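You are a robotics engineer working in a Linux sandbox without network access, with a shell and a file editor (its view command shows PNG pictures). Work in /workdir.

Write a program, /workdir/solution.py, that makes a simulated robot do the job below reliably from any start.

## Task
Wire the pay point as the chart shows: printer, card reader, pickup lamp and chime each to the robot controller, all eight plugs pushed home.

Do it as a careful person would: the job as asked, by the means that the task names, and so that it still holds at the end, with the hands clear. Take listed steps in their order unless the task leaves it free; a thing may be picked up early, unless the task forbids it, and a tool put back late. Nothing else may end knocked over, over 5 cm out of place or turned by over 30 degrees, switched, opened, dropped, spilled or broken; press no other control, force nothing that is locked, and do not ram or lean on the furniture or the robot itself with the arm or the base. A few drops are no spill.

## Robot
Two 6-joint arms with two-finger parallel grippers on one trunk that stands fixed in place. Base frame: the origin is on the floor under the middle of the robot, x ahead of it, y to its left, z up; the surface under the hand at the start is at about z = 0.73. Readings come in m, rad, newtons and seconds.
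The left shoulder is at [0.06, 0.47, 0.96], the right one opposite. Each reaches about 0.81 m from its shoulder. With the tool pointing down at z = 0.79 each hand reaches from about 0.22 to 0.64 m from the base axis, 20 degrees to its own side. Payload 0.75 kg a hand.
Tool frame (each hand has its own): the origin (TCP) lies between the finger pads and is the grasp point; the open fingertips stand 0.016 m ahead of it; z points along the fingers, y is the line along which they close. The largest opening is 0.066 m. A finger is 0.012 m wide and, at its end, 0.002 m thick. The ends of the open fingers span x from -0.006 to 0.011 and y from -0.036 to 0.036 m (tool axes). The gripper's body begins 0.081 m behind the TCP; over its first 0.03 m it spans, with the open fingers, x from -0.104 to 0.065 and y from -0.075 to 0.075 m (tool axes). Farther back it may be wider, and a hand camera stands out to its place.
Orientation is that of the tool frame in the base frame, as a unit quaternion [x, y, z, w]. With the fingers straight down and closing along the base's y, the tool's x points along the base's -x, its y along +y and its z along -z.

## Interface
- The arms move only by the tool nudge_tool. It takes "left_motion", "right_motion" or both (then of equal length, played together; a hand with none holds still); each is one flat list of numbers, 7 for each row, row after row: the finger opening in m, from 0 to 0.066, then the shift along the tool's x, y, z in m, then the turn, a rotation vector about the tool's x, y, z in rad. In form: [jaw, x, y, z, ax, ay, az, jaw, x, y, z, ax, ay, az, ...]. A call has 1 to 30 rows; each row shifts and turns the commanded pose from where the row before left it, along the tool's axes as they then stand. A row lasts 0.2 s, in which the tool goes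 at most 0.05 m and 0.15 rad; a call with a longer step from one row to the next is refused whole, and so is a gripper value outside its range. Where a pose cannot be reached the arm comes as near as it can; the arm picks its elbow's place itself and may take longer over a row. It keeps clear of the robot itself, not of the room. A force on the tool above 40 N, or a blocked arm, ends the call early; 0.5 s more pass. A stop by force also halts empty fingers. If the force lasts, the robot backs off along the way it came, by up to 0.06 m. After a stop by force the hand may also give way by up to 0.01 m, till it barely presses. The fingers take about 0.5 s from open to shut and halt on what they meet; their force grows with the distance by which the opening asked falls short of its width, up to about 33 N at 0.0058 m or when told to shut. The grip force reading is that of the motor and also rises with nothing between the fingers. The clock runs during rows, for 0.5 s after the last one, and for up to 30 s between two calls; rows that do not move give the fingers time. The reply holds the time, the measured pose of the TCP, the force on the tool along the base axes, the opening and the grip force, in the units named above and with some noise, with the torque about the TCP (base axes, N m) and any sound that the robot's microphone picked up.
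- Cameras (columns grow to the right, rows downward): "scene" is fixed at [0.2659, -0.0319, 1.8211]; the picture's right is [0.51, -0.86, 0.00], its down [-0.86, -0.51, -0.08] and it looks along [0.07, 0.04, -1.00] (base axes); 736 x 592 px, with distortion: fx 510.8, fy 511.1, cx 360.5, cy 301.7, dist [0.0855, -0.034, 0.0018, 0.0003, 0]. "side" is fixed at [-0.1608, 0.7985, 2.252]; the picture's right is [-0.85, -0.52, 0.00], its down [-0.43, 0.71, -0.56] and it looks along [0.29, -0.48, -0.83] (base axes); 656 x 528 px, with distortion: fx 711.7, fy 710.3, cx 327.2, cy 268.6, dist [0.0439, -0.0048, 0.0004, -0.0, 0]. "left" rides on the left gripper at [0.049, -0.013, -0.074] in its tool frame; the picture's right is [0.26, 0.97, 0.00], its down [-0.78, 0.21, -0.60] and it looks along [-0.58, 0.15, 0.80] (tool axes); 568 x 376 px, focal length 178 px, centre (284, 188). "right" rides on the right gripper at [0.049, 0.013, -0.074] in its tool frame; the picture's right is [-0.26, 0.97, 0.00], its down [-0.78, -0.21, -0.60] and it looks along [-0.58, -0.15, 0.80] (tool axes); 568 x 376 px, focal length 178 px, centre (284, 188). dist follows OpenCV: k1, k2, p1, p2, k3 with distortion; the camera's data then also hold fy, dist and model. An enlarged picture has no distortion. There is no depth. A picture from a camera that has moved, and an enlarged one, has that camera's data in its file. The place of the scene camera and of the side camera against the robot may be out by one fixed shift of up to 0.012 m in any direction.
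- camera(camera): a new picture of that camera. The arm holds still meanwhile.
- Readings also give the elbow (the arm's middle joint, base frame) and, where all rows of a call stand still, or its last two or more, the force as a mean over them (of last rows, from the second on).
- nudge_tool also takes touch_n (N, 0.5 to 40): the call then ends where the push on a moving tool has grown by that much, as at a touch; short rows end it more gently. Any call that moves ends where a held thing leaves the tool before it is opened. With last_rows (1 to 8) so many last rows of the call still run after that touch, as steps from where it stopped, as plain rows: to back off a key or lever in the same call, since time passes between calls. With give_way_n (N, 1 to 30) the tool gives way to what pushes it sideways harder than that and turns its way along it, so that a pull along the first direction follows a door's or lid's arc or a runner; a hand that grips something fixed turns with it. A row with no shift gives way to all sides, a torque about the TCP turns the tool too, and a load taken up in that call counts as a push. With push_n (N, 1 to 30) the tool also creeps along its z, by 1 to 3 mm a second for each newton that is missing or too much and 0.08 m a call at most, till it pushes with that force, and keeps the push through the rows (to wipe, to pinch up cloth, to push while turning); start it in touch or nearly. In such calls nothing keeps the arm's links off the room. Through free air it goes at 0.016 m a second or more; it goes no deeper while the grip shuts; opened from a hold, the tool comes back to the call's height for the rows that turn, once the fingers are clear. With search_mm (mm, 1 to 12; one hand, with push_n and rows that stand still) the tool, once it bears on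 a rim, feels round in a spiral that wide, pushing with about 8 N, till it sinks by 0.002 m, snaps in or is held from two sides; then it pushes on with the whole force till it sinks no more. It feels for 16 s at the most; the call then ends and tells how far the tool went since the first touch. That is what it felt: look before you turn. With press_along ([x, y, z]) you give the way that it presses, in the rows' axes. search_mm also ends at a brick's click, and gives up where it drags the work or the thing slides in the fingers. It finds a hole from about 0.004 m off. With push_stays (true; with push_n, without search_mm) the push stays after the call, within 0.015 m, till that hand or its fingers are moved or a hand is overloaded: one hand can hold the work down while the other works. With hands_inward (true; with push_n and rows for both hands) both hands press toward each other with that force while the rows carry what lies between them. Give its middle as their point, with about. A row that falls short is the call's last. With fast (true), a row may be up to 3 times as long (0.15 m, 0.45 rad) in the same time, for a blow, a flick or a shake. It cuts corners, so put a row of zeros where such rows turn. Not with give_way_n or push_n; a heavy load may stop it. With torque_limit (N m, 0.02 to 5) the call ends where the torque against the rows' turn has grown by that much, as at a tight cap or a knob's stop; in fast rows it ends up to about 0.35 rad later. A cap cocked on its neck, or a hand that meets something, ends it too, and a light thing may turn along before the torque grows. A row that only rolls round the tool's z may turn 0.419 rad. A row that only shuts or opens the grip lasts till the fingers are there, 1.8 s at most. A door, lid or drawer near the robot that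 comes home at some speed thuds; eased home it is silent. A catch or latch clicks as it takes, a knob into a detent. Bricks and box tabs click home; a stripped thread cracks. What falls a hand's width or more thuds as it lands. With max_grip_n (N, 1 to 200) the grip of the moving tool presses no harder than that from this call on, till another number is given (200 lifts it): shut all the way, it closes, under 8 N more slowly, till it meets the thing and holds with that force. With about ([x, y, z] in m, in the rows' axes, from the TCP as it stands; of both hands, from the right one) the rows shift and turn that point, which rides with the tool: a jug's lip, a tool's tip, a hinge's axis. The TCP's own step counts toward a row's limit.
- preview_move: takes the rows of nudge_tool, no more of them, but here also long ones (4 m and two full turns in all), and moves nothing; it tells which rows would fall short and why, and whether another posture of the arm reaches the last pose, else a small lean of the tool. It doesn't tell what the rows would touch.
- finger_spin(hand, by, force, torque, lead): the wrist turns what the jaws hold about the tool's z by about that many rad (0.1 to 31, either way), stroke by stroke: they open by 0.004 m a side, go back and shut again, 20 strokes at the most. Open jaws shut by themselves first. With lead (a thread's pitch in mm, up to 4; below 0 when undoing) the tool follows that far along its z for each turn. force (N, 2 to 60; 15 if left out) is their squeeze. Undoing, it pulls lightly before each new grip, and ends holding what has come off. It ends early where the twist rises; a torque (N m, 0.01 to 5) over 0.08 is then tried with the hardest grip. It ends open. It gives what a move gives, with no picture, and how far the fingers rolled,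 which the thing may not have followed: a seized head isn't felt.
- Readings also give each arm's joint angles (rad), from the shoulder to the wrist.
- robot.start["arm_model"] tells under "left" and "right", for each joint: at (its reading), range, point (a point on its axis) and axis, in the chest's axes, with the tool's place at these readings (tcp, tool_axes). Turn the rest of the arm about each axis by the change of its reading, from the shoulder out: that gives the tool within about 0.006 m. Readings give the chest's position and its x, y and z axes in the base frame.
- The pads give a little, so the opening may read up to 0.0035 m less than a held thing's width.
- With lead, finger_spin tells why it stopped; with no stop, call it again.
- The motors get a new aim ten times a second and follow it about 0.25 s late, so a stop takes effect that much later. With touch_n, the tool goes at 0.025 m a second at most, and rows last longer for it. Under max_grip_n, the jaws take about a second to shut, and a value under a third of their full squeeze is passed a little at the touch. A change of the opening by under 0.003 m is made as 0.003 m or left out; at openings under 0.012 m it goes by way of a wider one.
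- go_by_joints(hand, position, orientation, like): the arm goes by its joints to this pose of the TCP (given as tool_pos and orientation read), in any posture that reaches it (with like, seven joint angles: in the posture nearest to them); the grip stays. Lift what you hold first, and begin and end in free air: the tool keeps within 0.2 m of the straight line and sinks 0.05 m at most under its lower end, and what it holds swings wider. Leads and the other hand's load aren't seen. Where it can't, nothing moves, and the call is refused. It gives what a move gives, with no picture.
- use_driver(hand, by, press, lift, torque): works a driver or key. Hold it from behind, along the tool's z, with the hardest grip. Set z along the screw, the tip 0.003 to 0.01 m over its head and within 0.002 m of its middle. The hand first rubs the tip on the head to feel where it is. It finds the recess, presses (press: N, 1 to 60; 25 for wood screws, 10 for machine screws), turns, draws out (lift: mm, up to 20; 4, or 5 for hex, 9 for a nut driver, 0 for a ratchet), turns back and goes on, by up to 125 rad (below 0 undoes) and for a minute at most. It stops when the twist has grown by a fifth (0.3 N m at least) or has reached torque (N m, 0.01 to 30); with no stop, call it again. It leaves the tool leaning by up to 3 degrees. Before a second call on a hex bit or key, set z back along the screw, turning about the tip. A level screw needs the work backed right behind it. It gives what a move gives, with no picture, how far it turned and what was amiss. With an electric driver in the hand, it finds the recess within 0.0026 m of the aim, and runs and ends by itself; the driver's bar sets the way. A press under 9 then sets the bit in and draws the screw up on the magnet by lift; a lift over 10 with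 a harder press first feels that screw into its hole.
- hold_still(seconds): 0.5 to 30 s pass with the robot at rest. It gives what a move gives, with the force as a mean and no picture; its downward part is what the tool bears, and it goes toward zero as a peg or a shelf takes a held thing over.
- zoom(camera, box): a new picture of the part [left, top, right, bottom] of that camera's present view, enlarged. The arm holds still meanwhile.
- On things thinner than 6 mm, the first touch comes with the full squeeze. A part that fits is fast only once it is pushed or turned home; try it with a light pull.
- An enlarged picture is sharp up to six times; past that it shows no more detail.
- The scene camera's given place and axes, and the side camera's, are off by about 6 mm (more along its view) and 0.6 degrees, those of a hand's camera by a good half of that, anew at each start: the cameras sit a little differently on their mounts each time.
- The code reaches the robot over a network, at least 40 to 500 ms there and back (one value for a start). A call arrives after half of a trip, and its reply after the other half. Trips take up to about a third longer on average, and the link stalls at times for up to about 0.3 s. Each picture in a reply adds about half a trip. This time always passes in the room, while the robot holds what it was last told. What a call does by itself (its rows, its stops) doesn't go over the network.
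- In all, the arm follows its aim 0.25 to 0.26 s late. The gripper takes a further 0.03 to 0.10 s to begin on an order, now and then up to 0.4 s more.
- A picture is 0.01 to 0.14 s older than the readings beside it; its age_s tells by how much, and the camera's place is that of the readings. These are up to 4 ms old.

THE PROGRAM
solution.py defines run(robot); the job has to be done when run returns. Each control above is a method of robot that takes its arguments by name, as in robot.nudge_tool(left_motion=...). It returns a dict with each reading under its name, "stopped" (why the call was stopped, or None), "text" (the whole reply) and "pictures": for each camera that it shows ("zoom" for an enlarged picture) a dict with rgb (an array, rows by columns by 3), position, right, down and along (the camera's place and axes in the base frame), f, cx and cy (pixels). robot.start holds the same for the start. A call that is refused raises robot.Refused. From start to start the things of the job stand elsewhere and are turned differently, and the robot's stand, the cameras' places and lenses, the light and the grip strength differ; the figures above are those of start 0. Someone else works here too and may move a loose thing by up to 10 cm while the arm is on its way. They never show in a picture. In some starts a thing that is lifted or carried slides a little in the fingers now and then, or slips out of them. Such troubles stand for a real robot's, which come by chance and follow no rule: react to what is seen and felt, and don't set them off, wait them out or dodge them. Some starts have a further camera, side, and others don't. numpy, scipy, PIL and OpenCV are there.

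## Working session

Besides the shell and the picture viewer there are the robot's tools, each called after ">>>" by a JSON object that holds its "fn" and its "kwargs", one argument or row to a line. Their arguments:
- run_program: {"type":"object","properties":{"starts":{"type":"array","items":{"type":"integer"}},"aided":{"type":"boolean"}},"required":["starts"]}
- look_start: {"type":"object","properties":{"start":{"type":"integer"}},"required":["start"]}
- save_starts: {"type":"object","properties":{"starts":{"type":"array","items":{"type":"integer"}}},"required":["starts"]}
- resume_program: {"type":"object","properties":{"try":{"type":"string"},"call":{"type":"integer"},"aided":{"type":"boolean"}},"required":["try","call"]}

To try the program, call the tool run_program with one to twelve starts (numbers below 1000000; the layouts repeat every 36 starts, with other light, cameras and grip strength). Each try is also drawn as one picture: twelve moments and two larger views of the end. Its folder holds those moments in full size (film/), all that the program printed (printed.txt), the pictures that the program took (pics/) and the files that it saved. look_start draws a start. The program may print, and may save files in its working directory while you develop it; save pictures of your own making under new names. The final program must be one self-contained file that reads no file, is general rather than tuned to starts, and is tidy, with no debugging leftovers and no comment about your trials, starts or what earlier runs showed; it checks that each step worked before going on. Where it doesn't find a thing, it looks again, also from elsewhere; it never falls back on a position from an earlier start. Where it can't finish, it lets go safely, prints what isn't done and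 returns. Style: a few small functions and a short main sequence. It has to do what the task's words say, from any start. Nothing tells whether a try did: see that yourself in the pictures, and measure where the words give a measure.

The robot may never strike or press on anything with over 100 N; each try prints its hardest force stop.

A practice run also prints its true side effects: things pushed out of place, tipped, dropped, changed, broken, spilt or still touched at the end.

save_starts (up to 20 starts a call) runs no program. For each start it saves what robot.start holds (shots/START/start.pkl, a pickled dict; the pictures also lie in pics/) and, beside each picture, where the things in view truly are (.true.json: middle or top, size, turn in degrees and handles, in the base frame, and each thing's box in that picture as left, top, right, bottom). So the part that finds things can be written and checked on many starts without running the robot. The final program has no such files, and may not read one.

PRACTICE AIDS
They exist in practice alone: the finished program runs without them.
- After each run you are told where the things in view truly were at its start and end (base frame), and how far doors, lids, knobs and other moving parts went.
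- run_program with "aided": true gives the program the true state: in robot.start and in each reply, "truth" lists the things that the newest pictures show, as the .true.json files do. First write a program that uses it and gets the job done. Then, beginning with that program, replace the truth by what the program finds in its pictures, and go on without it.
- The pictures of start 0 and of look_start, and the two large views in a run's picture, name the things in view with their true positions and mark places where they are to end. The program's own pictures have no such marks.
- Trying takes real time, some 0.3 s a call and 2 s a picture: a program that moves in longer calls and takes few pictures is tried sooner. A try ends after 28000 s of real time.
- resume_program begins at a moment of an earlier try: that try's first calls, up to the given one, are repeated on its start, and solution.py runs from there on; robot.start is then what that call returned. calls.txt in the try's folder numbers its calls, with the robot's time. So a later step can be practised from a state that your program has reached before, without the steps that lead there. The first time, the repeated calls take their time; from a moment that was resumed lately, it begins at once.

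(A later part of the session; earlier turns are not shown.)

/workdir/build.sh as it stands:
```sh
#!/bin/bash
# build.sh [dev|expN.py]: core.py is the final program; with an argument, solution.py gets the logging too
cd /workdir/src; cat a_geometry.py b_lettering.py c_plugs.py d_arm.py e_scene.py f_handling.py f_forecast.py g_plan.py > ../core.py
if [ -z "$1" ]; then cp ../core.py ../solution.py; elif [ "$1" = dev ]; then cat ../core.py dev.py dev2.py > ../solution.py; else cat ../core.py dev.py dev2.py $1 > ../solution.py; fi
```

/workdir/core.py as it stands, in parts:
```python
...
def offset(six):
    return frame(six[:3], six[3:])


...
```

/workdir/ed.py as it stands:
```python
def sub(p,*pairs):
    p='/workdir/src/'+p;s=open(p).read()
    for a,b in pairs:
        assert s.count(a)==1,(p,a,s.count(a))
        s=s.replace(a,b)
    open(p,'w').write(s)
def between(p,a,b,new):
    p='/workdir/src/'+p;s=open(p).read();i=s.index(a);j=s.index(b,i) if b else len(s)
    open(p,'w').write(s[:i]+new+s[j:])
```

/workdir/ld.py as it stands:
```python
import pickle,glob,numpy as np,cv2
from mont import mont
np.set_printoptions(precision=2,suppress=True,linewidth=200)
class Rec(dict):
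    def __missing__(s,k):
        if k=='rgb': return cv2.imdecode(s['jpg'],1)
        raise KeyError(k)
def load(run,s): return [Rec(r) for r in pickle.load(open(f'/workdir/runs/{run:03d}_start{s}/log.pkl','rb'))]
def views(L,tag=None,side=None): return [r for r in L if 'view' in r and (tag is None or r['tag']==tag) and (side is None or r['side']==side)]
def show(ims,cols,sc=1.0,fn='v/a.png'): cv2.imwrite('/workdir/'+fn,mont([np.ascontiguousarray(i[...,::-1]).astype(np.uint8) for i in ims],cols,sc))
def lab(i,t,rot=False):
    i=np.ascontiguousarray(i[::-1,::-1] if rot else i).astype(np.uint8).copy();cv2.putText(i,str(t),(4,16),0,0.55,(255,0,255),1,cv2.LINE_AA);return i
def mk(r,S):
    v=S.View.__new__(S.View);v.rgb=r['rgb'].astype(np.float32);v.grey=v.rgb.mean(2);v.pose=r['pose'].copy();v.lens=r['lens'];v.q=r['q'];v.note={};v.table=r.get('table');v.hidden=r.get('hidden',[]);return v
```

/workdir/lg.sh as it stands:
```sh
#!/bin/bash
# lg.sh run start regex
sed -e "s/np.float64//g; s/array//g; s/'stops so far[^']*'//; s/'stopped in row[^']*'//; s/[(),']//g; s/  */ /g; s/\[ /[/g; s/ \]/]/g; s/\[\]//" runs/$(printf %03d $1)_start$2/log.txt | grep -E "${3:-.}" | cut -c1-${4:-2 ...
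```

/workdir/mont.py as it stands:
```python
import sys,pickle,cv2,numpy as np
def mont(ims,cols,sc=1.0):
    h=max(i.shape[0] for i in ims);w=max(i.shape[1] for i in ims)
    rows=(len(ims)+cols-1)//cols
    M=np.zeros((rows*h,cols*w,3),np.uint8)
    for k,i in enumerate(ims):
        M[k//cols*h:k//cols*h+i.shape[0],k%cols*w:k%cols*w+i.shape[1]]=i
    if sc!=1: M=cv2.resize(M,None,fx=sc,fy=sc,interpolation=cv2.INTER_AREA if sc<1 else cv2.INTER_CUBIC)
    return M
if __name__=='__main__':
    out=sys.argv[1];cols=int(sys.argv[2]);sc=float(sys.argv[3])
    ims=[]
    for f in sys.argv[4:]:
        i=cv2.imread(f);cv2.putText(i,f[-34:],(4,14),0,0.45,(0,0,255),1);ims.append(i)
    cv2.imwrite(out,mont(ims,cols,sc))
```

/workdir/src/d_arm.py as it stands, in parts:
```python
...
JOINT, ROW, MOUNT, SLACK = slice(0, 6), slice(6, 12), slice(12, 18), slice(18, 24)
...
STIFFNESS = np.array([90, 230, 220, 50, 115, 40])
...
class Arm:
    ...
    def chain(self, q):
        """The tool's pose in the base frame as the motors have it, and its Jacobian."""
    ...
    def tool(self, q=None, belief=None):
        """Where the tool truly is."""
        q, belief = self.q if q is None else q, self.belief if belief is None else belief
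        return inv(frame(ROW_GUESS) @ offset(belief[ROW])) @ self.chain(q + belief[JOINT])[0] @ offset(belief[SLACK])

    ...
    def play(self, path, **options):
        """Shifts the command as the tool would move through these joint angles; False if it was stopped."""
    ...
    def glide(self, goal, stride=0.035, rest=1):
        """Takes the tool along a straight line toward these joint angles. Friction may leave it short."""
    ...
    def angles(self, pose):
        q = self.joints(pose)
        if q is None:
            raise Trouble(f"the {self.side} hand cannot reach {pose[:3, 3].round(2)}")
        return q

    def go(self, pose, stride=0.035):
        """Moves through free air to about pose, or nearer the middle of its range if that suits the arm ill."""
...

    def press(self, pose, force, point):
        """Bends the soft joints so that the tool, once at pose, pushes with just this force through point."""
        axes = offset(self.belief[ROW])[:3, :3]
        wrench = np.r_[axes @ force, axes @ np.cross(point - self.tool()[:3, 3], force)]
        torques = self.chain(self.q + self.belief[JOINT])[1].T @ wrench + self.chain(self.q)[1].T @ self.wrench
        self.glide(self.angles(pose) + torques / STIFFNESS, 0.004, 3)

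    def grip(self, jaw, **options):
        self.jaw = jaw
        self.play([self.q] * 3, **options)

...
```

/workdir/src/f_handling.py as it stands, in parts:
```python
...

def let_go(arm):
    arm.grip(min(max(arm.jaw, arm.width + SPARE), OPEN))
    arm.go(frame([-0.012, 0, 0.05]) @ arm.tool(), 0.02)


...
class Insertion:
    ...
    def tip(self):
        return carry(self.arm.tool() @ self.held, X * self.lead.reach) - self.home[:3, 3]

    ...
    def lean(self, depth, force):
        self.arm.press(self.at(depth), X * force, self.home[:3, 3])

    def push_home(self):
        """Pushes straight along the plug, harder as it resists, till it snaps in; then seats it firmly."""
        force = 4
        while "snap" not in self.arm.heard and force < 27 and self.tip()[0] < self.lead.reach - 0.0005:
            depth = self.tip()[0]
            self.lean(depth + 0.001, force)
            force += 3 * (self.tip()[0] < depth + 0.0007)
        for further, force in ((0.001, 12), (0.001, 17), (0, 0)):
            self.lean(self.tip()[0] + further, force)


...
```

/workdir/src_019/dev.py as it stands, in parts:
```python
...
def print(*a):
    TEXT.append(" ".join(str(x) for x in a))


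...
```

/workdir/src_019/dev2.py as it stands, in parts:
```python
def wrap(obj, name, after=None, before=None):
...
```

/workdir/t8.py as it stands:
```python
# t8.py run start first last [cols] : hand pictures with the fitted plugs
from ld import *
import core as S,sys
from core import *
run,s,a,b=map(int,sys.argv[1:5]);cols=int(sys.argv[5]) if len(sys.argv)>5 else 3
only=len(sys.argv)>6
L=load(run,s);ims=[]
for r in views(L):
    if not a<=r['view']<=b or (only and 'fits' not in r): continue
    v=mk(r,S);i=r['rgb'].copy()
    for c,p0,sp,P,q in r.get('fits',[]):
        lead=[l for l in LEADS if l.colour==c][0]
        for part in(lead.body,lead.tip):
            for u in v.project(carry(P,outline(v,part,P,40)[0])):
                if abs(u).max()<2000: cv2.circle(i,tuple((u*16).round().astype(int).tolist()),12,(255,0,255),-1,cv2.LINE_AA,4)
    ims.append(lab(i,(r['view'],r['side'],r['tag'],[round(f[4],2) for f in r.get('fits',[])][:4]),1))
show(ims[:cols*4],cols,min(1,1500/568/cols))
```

View /workdir/v/a.png

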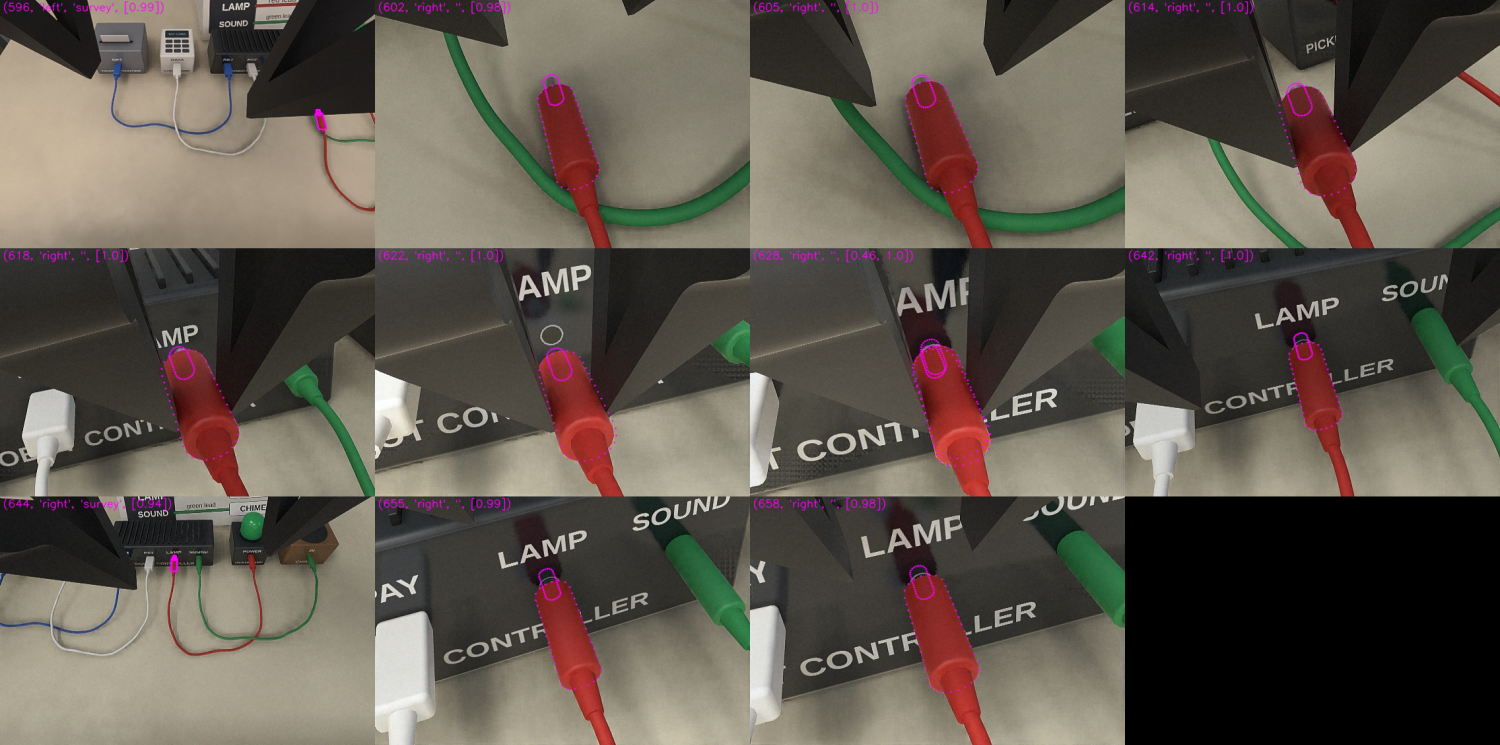

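```bash
cd /workdir && cp -r src src_020 && python - <<'E'
from ed import *
between('d_arm.py','    def press(self, pose, force, point):','    def grip(self, jaw',
'''    def bend(self, goal, torques=0):
        """Bends the soft joints so that, once at goal, they give just these torques."""
        self.glide(goal + (torques + self.chain(self.q)[1].T @ self.wrench) / STIFFNESS, 0.004, 3)
        self.wrench[:3] = self.reply.get(f"{self.side}_mean force", self.wrench[:3])

    def press(self, pose, force, point):
        """Has the tool, once at pose, push with just this force through point."""
        axes = offset(self.belief[ROW])[:3, :3]
        wrench = np.r_[axes @ force, axes @ np.cross(point - self.tool()[:3, 3], force)]
        self.bend(self.angles(pose), self.chain(self.q + self.belief[JOINT])[1].T @ wrench)

    def unbend(self):
        """Takes the load out of the joints, so that the hand does not spring aside when it lets go."""
        for _ in range(3):
            if norm(self.wrench[:3]) > 1.2:
                self.bend(self.q)

''')
sub('f_handling.py',('''def let_go(arm):
    arm.grip(''','''def let_go(arm):
    with suppress(Trouble):
        arm.unbend()
    arm.grip('''),
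('''        for further, force in ((0.001, 12), (0.001, 17), (0, 0)):
            self.lean(self.tip()[0] + further, force)
''','''        for force in (12, 17):
            self.lean(self.tip()[0] + 0.001, force)
'''))
E
cat >> src/dev2.py <<'E'
wrap(Arm, "unbend", lambda r, a: print("  unbent n%d F" % a.robot.n, a.wrench[:3]))
E
sed -n '/def bend/,/def look/p' src/d_arm.py; grep -n "options" src/d_arm.py src/f_handling.py; ./build.sh dev; python -c "import solution"
```

```text
    def bend(self, goal, torques=0):
        """Bends the soft joints so that, once at goal, they give just these torques."""
        self.glide(goal + (torques + self.chain(self.q)[1].T @ self.wrench) / STIFFNESS, 0.004, 3)
        self.wrench[:3] = self.reply.get(f"{self.side}_mean force", self.wrench[:3])

    def press(self, pose, force, point):
        """Has the tool, once at pose, push with just this force through point."""
        axes = offset(self.belief[ROW])[:3, :3]
        wrench = np.r_[axes @ force, axes @ np.cross(point - self.tool()[:3, 3], force)]
        self.bend(self.angles(pose), self.chain(self.q + self.belief[JOINT])[1].T @ wrench)

    def unbend(self):
        """Takes the load out of the joints, so that the hand does not spring aside when it lets go."""
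        for _ in range(3):
            if norm(self.wrench[:3]) > 1.2:
                self.bend(self.q)

    def grip(self, jaw, **options):
        self.jaw = jaw
        self.play([self.q] * 3, **options)

    def look(self, point, times):
src/d_arm.py:131:    def play(self, path, **options):
src/d_arm.py:138:                self.read(self.robot.nudge_tool(**motion, **options))
src/d_arm.py:207:    def grip(self, jaw, **options):
src/d_arm.py:209:        self.play([self.q] * 3, **options)
```

```bash
cd /workdir && python - <<'E'
from ed import *
sub('d_arm.py',('''    def grip(self, jaw, **options):
        self.jaw = jaw
        self.play([self.q] * 3, **options)''','''    def grip(self, jaw):
        self.jaw = jaw
        self.play([self.q] * 3)'''))
E
./build.sh dev; python -c "import solution"
```

```text
(no output)
```

>>> {"fn": "run_program", "kwargs": {
  "starts": [182,183,202,205,207,208,209,210]
}}

```text
start 182: the program ran to its end; ended at 2494 s after 1095 calls; force stops 0; side effects: none; picture: runs/021_start182/film.png
truly, at the start (base frame, m): blue lead middle [0.331, 0.105, 0.734]; blue plug middle [0.38, -0.027, 0.737], turned -124.0 degrees; blue plug middle [0.471, 0.109, 0.737], turned -124.0 degrees; white lead middle [0.241, 0.157, 0.733]; white plug middle [0.363, 0.092, 0.736], turned -83.0 degrees; white plug middle [0.34, 0.254, 0.736], turned -82.0 degrees; red lead middle [0.422, -0.458, 0.733]; red plug middle [0.504, -0.346, 0.736], turned -72.0 degrees; red plug middle [0.554, -0.502, 0.736], turned -72.0 degrees; green lead middle [0.311, -0.176, 0.733]; green plug middle [0.407, -0.074, 0.736], turned -79.0 degrees; green plug middle [0.438, -0.235, 0.736], turned -79.0 degrees
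truly, at the end (base frame, m): blue lead middle [0.425, 0.152, 0.747]; blue plug middle [0.527, 0.028, 0.772], turned -90.0 degrees; blue plug middle [0.526, 0.272, 0.772], turned -90.0 degrees; white lead middle [0.418, 0.065, 0.747]; white plug middle [0.524, -0.024, 0.772], turned -90.0 degrees; white plug middle [0.524, 0.14, 0.772], turned -90.0 degrees; red lead middle [0.416, -0.16, 0.75]; red plug middle [0.525, -0.076, 0.772], turned -90.0 degrees; red plug middle [0.525, -0.24, 0.772], turned -90.0 degrees; green lead middle [0.424, -0.246, 0.748]; green plug middle [0.527, -0.128, 0.772], turned -90.0 degrees; green plug middle [0.527, -0.365, 0.772], turned -90.0 degrees
All eight plugs are home. 31 steps 11 troubles

start 183: the program ran to its end; ended at 1395 s after 689 calls; force stops 0; side effects: none; picture: runs/021_start183/film.png
truly, at the start (base frame, m): blue lead middle [0.364, 0.023, 0.733]; blue plug middle [0.49, -0.037, 0.737], turned -80.0 degrees; blue plug middle [0.461, 0.124, 0.737], turned -80.0 degrees; white lead middle [0.311, 0.278, 0.733]; white plug middle [0.433, 0.213, 0.736], turned -82.0 degrees; white plug middle [0.409, 0.376, 0.736], turned -82.0 degrees; red lead middle [0.48, -0.356, 0.733]; red plug middle [0.607, -0.299, 0.736], turned -99.0 degrees; red plug middle [0.572, -0.459, 0.736], turned -103.0 degrees; green lead middle [0.319, -0.182, 0.733]; green plug middle [0.434, -0.101, 0.736], turned -90.0 degrees; green plug middle [0.433, -0.265, 0.736], turned -90.0 degrees; wiring chart middle [0.763, -0.141, 0.863], turned -87.0 degrees
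truly, at the end (base frame, m): blue lead middle [0.425, 0.15, 0.748]; blue plug middle [0.527, 0.028, 0.772], turned -90.0 degrees; blue plug middle [0.527, 0.272, 0.772], turned -90.0 degrees; white lead middle [0.416, 0.059, 0.749]; white plug middle [0.524, -0.024, 0.772], turned -90.0 degrees; white plug middle [0.524, 0.14, 0.772], turned -90.0 degrees; red lead middle [0.416, -0.16, 0.749]; red plug middle [0.525, -0.076, 0.772], turned -90.0 degrees; red plug middle [0.525, -0.24, 0.772], turned -90.0 degrees; green lead middle [0.424, -0.247, 0.748]; green plug middle [0.527, -0.128, 0.772], turned -90.0 degrees; green plug middle [0.527, -0.365, 0.772], turned -90.0 degrees
All eight plugs are home. 15 steps 0 troubles

start 202: the program ran to its end; ended at 1109 s after 545 calls; force stops 0; side effects: none; picture: runs/021_start202/film.png
truly, at the start (base frame, m): blue lead middle [0.386, 0.195, 0.733]; blue plug middle [0.51, 0.13, 0.737], turned -82.0 degrees; blue plug middle [0.488, 0.292, 0.737], turned -82.0 degrees; white lead middle [0.374, 0.286, 0.734]; white plug middle [0.483, 0.2, 0.736], turned -94.0 degrees; white plug middle [0.489, 0.356, 0.736], turned -94.0 degrees; red lead middle [0.324, -0.146, 0.733]; red plug middle [0.449, -0.085, 0.736], turned -100.0 degrees; red plug middle [0.419, -0.246, 0.736], turned -100.0 degrees; green lead middle [0.274, 0.04, 0.733]; green plug middle [0.362, 0.152, 0.736], turned -73.0 degrees; green plug middle [0.405, -0.012, 0.736], turned -76.0 degrees
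truly, at the end (base frame, m): blue lead middle [0.425, 0.247, 0.748]; blue plug middle [0.526, 0.128, 0.772], turned -90.0 degrees; blue plug middle [0.526, 0.372, 0.772], turned -90.0 degrees; white lead middle [0.415, 0.157, 0.748]; white plug middle [0.524, 0.076, 0.771], turned -90.0 degrees; white plug middle [0.524, 0.24, 0.771], turned -90.0 degrees; red lead middle [0.416, -0.06, 0.747]; red plug middle [0.525, 0.024, 0.771], turned -90.0 degrees; red plug middle [0.525, -0.14, 0.772], turned -90.0 degrees; green lead middle [0.422, -0.14, 0.75]; green plug middle [0.527, -0.028, 0.772], turned -90.0 degrees; green plug middle [0.527, -0.265, 0.772], turned -90.0 degrees
All eight plugs are home. 10 steps 0 troubles

start 205: the program ran to its end; ended at 1234 s after 537 calls; force stops 0; side effects: none; picture: runs/021_start205/film.png
truly, at the start (base frame, m): blue lead middle [0.318, 0.074, 0.734]; blue plug middle [0.416, -0.026, 0.737], turned -101.0 degrees; blue plug middle [0.444, 0.132, 0.737], turned -99.0 degrees; white lead middle [0.296, 0.205, 0.733]; white plug middle [0.433, 0.183, 0.737], turned -66.0 degrees; white plug middle [0.358, 0.328, 0.736], turned -62.0 degrees; red lead middle [0.265, -0.303, 0.733]; red plug middle [0.403, -0.29, 0.737], turned -122.0 degrees; red plug middle [0.32, -0.431, 0.736], turned -121.0 degrees; green lead middle [0.326, -0.178, 0.734]; green plug middle [0.431, -0.085, 0.736], turned -84.0 degrees; green plug middle [0.449, -0.249, 0.736], turned -84.0 degrees
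truly, at the end (base frame, m): blue lead middle [0.425, 0.149, 0.748]; blue plug middle [0.526, 0.028, 0.772], turned -90.0 degrees; blue plug middle [0.526, 0.272, 0.772], turned -90.0 degrees; white lead middle [0.415, 0.061, 0.748]; white plug middle [0.524, -0.024, 0.772], turned -90.0 degrees; white plug middle [0.524, 0.14, 0.772], turned -90.0 degrees; red lead middle [0.423, -0.18, 0.752]; red plug middle [0.525, -0.076, 0.772], turned -90.0 degrees; red plug middle [0.525, -0.24, 0.772], turned -90.0 degrees; green lead middle [0.424, -0.236, 0.75]; green plug middle [0.527, -0.128, 0.772], turned -90.0 degrees; green plug middle [0.527, -0.365, 0.772], turned -90.0 degrees
All eight plugs are home. 10 steps 0 troubles

start 207: the program ran to its end; ended at 1080 s after 537 calls; force stops 0; side effects: none; picture: runs/021_start207/film.png
truly, at the start (base frame, m): blue lead middle [0.383, -0.031, 0.733]; blue plug middle [0.507, -0.095, 0.737], turned -82.0 degrees; blue plug middle [0.483, 0.067, 0.737], turned -82.0 degrees; white lead middle [0.341, 0.155, 0.733]; white plug middle [0.479, 0.143, 0.736], turned -59.0 degrees; white plug middle [0.394, 0.283, 0.736], turned -59.0 degrees; red lead middle [0.252, -0.152, 0.734]; red plug middle [0.39, -0.137, 0.736], turned -120.0 degrees; red plug middle [0.307, -0.278, 0.736], turned -120.0 degrees; green lead middle [0.347, -0.125, 0.733]; green plug middle [0.457, -0.038, 0.736], turned -87.0 degrees; green plug middle [0.465, -0.201, 0.736], turned -87.0 degrees
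truly, at the end (base frame, m): blue lead middle [0.424, 0.199, 0.751]; blue plug middle [0.527, 0.078, 0.772], turned -90.0 degrees; blue plug middle [0.526, 0.322, 0.772], turned -90.0 degrees; white lead middle [0.415, 0.111, 0.749]; white plug middle [0.524, 0.027, 0.773], turned -91.0 degrees; white plug middle [0.524, 0.19, 0.771], turned -90.0 degrees; red lead middle [0.415, -0.109, 0.746]; red plug middle [0.524, -0.026, 0.771], turned -91.0 degrees; red plug middle [0.524, -0.19, 0.771], turned -90.0 degrees; green lead middle [0.425, -0.195, 0.747]; green plug middle [0.527, -0.078, 0.772], turned -90.0 degrees; green plug middle [0.527, -0.315, 0.772], turned -90.0 degrees
All eight plugs are home. 10 steps 0 troubles

start 208: the program ran to its end; ended at 1378 s after 651 calls; force stops 0; side effects: none; picture: runs/021_start208/film.png
truly, at the start (base frame, m): blue lead middle [0.374, 0.0, 0.733]; blue plug middle [0.5, -0.061, 0.737], turned -80.0 degrees; blue plug middle [0.471, 0.1, 0.737], turned -80.0 degrees; white lead middle [0.294, 0.261, 0.733]; white plug middle [0.421, 0.206, 0.736], turned -77.0 degrees; white plug middle [0.384, 0.366, 0.736], turned -77.0 degrees; red lead middle [0.416, -0.298, 0.733]; red plug middle [0.556, -0.297, 0.736], turned -124.0 degrees; red plug middle [0.46, -0.429, 0.736], turned -125.0 degrees; green lead middle [0.323, -0.193, 0.733]; green plug middle [0.423, -0.093, 0.736], turned -80.0 degrees; green plug middle [0.45, -0.276, 0.736], turned -93.0 degrees
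truly, at the end (base frame, m): blue lead middle [0.425, 0.15, 0.748]; blue plug middle [0.527, 0.028, 0.772], turned -90.0 degrees; blue plug middle [0.526, 0.272, 0.772], turned -90.0 degrees; white lead middle [0.416, 0.059, 0.749]; white plug middle [0.524, -0.024, 0.772], turned -90.0 degrees; white plug middle [0.524, 0.14, 0.772], turned -90.0 degrees; red lead middle [0.416, -0.158, 0.748]; red plug middle [0.524, -0.076, 0.771], turned -90.0 degrees; red plug middle [0.525, -0.24, 0.772], turned -90.0 degrees; green lead middle [0.424, -0.246, 0.748]; green plug middle [0.527, -0.128, 0.772], turned -90.0 degrees; green plug middle [0.527, -0.365, 0.772], turned -90.0 degrees
All eight plugs are home. 13 steps 0 troubles

start 209: the program ran to its end; ended at 1407 s after 650 calls; force stops 0; side effects: none; picture: runs/021_start209/film.png
truly, at the start (base frame, m): blue lead middle [0.31, 0.016, 0.733]; blue plug middle [0.379, -0.107, 0.737], turned -115.0 degrees; blue plug middle [0.447, 0.043, 0.737], turned -115.0 degrees; white lead middle [0.37, 0.306, 0.733]; white plug middle [0.464, 0.205, 0.736], turned -101.0 degrees; white plug middle [0.495, 0.366, 0.736], turned -101.0 degrees; red lead middle [0.296, -0.345, 0.733]; red plug middle [0.423, -0.288, 0.736], turned -102.0 degrees; red plug middle [0.388, -0.448, 0.736], turned -102.0 degrees; green lead middle [0.384, -0.167, 0.733]; green plug middle [0.456, -0.099, 0.736], turned -69.0 degrees; green plug middle [0.514, -0.252, 0.736], turned -68.0 degrees
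truly, at the end (base frame, m): blue lead middle [0.424, 0.144, 0.752]; blue plug middle [0.527, 0.028, 0.772], turned -90.0 degrees; blue plug middle [0.526, 0.272, 0.772], turned -90.0 degrees; white lead middle [0.416, 0.062, 0.749]; white plug middle [0.525, -0.024, 0.772], turned -90.0 degrees; white plug middle [0.524, 0.14, 0.772], turned -90.0 degrees; red lead middle [0.415, -0.16, 0.747]; red plug middle [0.524, -0.076, 0.77], turned -91.0 degrees; red plug middle [0.525, -0.24, 0.772], turned -90.0 degrees; green lead middle [0.442, -0.211, 0.75]; green plug middle [0.527, -0.128, 0.772], turned -90.0 degrees; green plug middle [0.527, -0.365, 0.772], turned -91.0 degrees
All eight plugs are home. 14 steps 0 troubles

start 210: the program ran to its end; ended at 1758 s after 829 calls; force stops 0; side effects: none; picture: runs/021_start210/film.png
truly, at the start (base frame, m): blue lead middle [0.328, 0.048, 0.734]; blue plug middle [0.436, -0.042, 0.737], turned -94.0 degrees; blue plug middle [0.447, 0.122, 0.737], turned -94.0 degrees; white lead middle [0.324, 0.309, 0.733]; white plug middle [0.421, 0.21, 0.736], turned -99.0 degrees; white plug middle [0.447, 0.372, 0.736], turned -99.0 degrees; red lead middle [0.437, -0.414, 0.733]; red plug middle [0.507, -0.295, 0.736], turned -67.0 degrees; red plug middle [0.572, -0.446, 0.736], turned -67.0 degrees; green lead middle [0.344, -0.032, 0.733]; green plug middle [0.475, 0.018, 0.736], turned -105.0 degrees; green plug middle [0.433, -0.14, 0.736], turned -105.0 degrees
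truly, at the end (base frame, m): blue lead middle [0.424, 0.149, 0.748]; blue plug middle [0.526, 0.029, 0.772], turned -90.0 degrees; blue plug middle [0.526, 0.272, 0.772], turned -90.0 degrees; white lead middle [0.416, 0.059, 0.749]; white plug middle [0.525, -0.024, 0.772], turned -90.0 degrees; white plug middle [0.524, 0.14, 0.772], turned -90.0 degrees; red lead middle [0.416, -0.163, 0.748]; red plug middle [0.525, -0.076, 0.772], turned -90.0 degrees; red plug middle [0.525, -0.24, 0.772], turned -90.0 degrees; green lead middle [0.423, -0.245, 0.752]; green plug middle [0.527, -0.128, 0.772], turned -90.0 degrees; green plug middle [0.527, -0.365, 0.772], turned -90.0 degrees
All eight plugs are home. 17 steps 1 troubles
```

```bash
cd /workdir; cat sh.sh; ./sh.sh 21 182; echo; ./sh.sh 21 210
```

```text
#!/bin/bash
# sh.sh run start : short story
./lg.sh $1 $2 '=====|SURVEY|Starting|force|pop|thud|left the|blocked|entered False' 170 | sed 's/ q \[.*//; s/Starting over with this step/!!/; s/===== //; s/controller //; s/SURVEY n[0-9]*/   /; s/ t[0-9]* / /; s/ rot .*//; s/[bgwr]: //g; s/ r:$//; s/right /R /; s/left /L /' | cut -c1-${3:-120}
    b:-149 16 -34-58 153 -33 g:-120 -20 10-90 -184 11 w:-161 144 5-185 308 8 r:-21 -292 1728 -449 17
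relay n27 R green -90 -184 11 -130 -257 0 tilt 10
    b:-150 15 -35-57 152 -33 g:-120 -20 14-129 -257 -3 w:-161 144 6-185 308 6 r:27 -450 17-21 -293 16
relay n55 L white -161 144 6 -200 -3 0 tilt 22
    b:-174 14 -5C-73 152 0 g:-120 -20 14-129 -258 -3 w:-185 -20 -24-185 309 34 r:-22 -293 1828 -450 17
plug_in n85 L blue -73 152 0 printer NET tilt 22
    b:-165 4 -51C g:-120 -20 15-129 -259 -4 w:-190 -8 -81C-183 308 21 r:-22 -292 1928 -450 17
plug_in n142 R green -120 -20 15 SOUND tilt 22
    b:-165 5 -50C g:-128 -262 -19 w:-190 -10 -79C-183 309 22 r:27 -450 17-21 -292 16
plug_in n201 L white -183 309 22 reader DATA tilt 32
    b:-165 5 -52C g:-128 -263 -19 w:-190 -10 -81C r:-22 -292 1827 -450 18
tug n251 L -219 75 120 [0. 0.06 0.]
    b:-175 55 -57C g:-128 -263 -20 w:-201 41 -87C r:-22 -292 1827 -450 17
tug n277 L -168 265 -170 [0. -0.06 0.]
    b:-173 57 -41C g:-128 -263 -19 w:-193 37 -65C r:27 -450 17-22 -292 17
plug_in n304 R red -22 -292 17 LAMP tilt 22
    b:-174 57 -44C g:-148 -230 -9C w:-193 37 -65C r:-42 -361 -55
plug_in n361 R red -42 -361 -55 lamp POWER tilt 22
    b:-173 57 -43C g:-139 -235 -16 w:-193 37 -65C
plug_in n413 R green -139 -235 -16 chime IN tilt 22
    b:-173 57 -40C w:-193 37 -66C
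plug_in n470 L blue -173 57 -40 NET tilt 32
!!: something is under the L hand.
    b:-171 53 -42C w:-195 31 -71C
tug n496 L -237 117 130 [0. 0.06 0.]
    b:-181 101 -52C w:-203 85 -75C
relay n521 L blue -181 101 -52 -95 138 0 tilt 10
!!: something is under the L hand.
    b:-179 100 -49C w:-204 80 -75C
tug n542 L -231 153 130 [-0.04 -0.06 0.]
    b:-229 41 -62C w:-252 28 -84C
plug_in n570 L blue -229 41 -62 NET tilt 26
!!: something is under the L hand.
    b:-226 36 -63C w:-252 21 -87C
tug n592 L -267 172 -110 [0. 0.06 0.]
    b:-237 84 -68C w:-264 73 -93C
relay n617 L white -264 73 -93 -130 26 0 tilt 26
!!: something is under the L hand.
    b:-236 81 -64C w:-262 69 -90C
tug n641 L -267 141 110 [0. -0.06 0.]
    b:-237 19 -69C w:-264 8 -96C
relay n669 L blue -237 19 -69 -130 78 0 tilt 10
!!: something is under the L hand.
    b:-236 15 -70C w:-265 3 -98C
plug_in n692 L blue -236 15 -70 NET tilt 26
!!: something is under the L hand.
    b:-234 11 -71C w:-262 1 -97C
tug n714 L -261 154 -110 [0. 0.06 0.]
    b:-235 66 -68C w:-263 54 -99C
relay n739 L blue -235 66 -68 -95 108 0 tilt 10
!!: something is under the L hand.
    b:-232 63 -63C w:-264 47 -95C
relay n761 R white -264 47 -95 -130 26 0 tilt 10
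!!: something is under the R hand.
    b:-230 64 -61C w:-262 48 -94C
tug n784 L -258 123 110 [0. -0.06 0.]
    b:-232 11 -70C w:-258 -3 -98C
plug_in n812 L blue -232 11 -70 NET tilt 26
!!: something is under the L hand.
    b:-227 6 -71C w:-256 -9 -98C
tug n835 L -249 154 -110 [0. 0.06 0.]
    b:-225 66 -64C w:-251 45 -96C
relay n862 L blue -225 66 -64 -95 108 0 tilt 10
!!: something is under the L hand.
    b:-221 64 -58C w:-251 39 -92
relay n884 L white -251 39 -92 -200 26 0 tilt 10
    b:-202 3 -62C w:-157 -16 -30
plug_in n918 R white -157 -16 -30 PAY tilt 38
!!: the white plug does not show well in the fingers.
    b:-202 -13 -88 w:-78 31 -5
plug_in n956 R white -78 31 -5 PAY tilt 38
    b:-188 -19 -104
plug_in n1014 L blue -188 -19 -104 NET tilt 32

    b:-79 171 -3-90 7 -4 g:-52 65 -15-94 -94 -14 w:-77 421 -9-104 259 -8 r:-19 -240 2245 -392 23
tug n29 R -72 -262 -160 [-0.04 0. 0.]
    b:-90 7 -4-79 171 -4 g:-94 -94 -15-52 65 -15 w:-77 421 -9-103 260 -8 r:-56 -239 2445 -392 23
tug n55 R -72 -445 -160 [-0.12 0. 0.]
    b:-79 171 -4-90 7 -4 g:-52 65 -15-94 -94 -14 w:-76 421 -9-103 260 -7 r:-63 -404 17-56 -239 25
relay n81 R red -56 -239 25 -200 -116 0 tilt 16
    b:-79 171 -4-90 7 -4 g:-94 -93 -15-52 65 -15 w:-104 259 -8-76 421 -8 r:-86 -389 -25-202 -104 32
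relay n110 L blue -79 171 -4 -200 233 0 tilt 10
    b:-90 7 -8-193 234 18 g:-52 65 -15-95 -94 -13 w:-76 421 -8-103 260 -8 r:-85 -390 -26-202 -104 32
plug_in n139 L blue -90 7 -8 NET tilt 38
    b:-193 240 37 g:-94 -93 -14-52 66 -15C w:-103 260 -8-76 421 -9 r:-86 -390 -26-202 -104 32
plug_in n198 R red -86 -390 -26 lamp POWER tilt 22
    b:-192 240 37 g:-94 -94 -14-52 65 -14C w:-76 421 -9-103 260 -8 r:-202 -100 30
plug_in n247 R green -94 -94 -14 chime IN tilt 22
    b:-193 242 44 g:-82 22 60 w:-77 421 -9-103 260 -7 r:-202 -100 31
plug_in n302 R green -82 22 60 SOUND tilt 22
    b:-193 242 44 w:-77 422 -8-103 260 -7 r:-202 -100 31
plug_in n357 R red -202 -100 31 LAMP tilt 32
    b:-193 242 44 w:-103 260 -8-76 421 -9
relay n410 L white -103 260 -8 -165 86 0 tilt 10
    b:-193 242 44 w:-160 76 -18-110 381 39
plug_in n441 L blue -193 242 44 printer NET tilt 22
    w:-110 379 27-115 150 -8
relay n501 L white -115 150 -8 -130 56 0 tilt 10
    w:-126 47 -19-116 366 46
plug_in n535 L white -116 366 46 reader DATA tilt 32
   
tug n592 L -259 114 90 [0. 0.06 0.]
    w:-162 45 -45
relay n615 L white -162 45 -45 -95 56 0 tilt 16
    w:-90 50 -1
plug_in n648 R white -90 50 -1 PAY tilt 38
 entered False n678 tip [1.1 -3.56 -5.96]
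!!: the white plug does not show well in the fingers.
    w:-82 24 -1-98 22 9
plug_in n720 R white -82 24 -1 PAY tilt 38
 entered False n748 tip [-0.72 2.83 -1.62]
 entered False n763 tip [2.86 0.15 -6.47]
```

View /workdir/runs/021_start182/film.png

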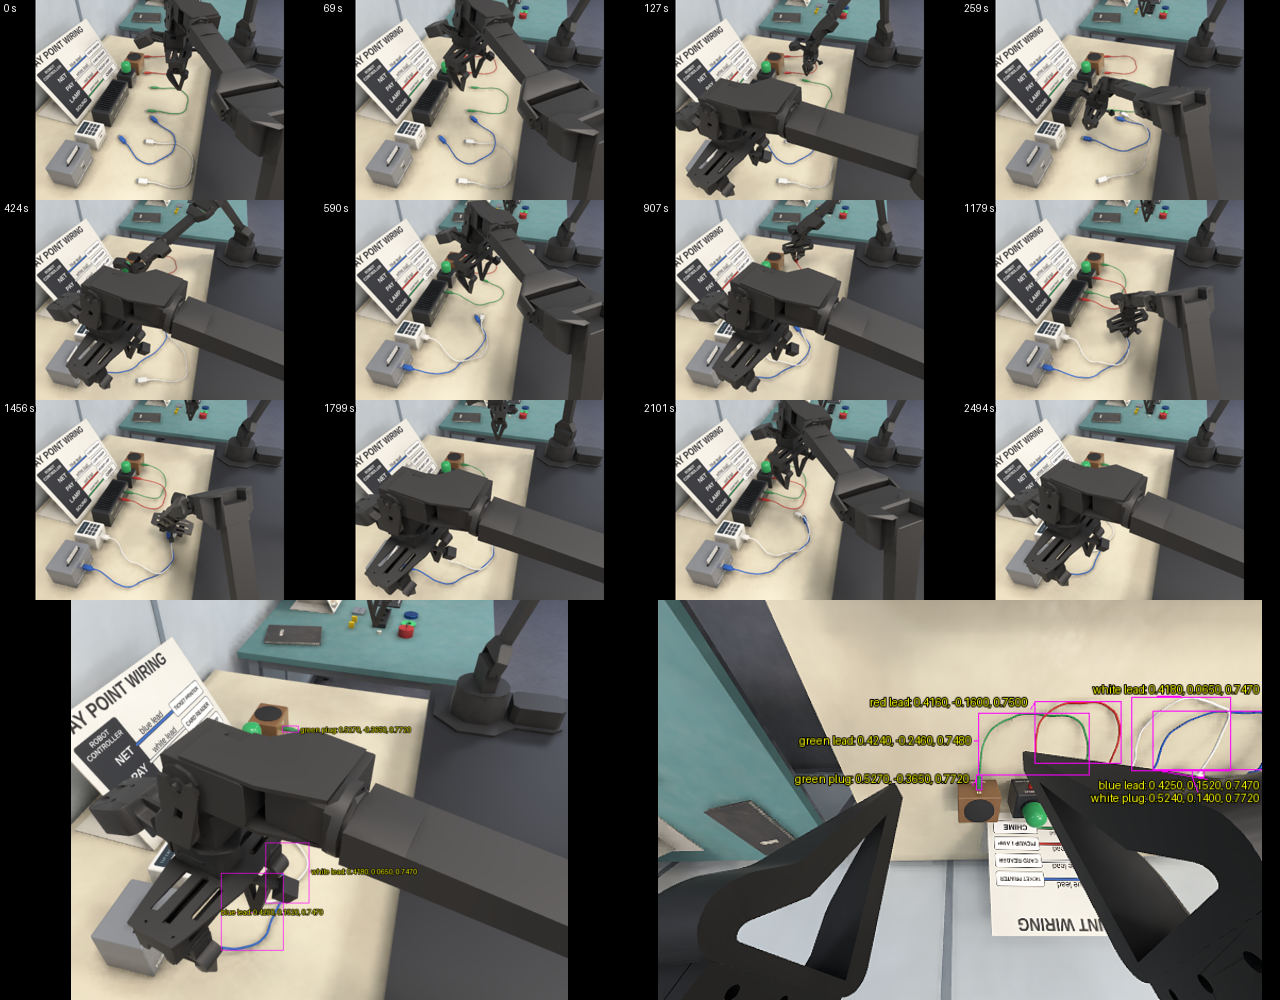

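```bash
cd /workdir && python - <<'E'
from ld import *
L=load(21,182)
V=[r for r in views(L,'survey','left')]
want=[27,55,85,142,251,277,470,496,542,617,669,884,918,956,1014]
ims=[]
for n in want[:12]:
    c=[r for r in V if r['view']<=n][-2]
    ims.append(lab(c['rgb'],c['view'],1))
show(ims,3,0.88)
E
python t8.py 21 182 470 900 4 only; cp v/a.png v/b.png; python - <<'E'
import sys; sys.path.insert(0,'/workdir')
from ld import *
L=load(21,182)
V=[r for r in views(L,'survey','left')]
want=[27,55,85,142,251,277,470,496,542,617,669,884,918,956,1014]
ims=[]
for n in want[:12]:
    c=[r for r in V if r['view']<=n][-2]
    ims.append(lab(c['rgb'],c['view'],1))
show(ims,3,0.88)
E
```

```text
(no output)
```

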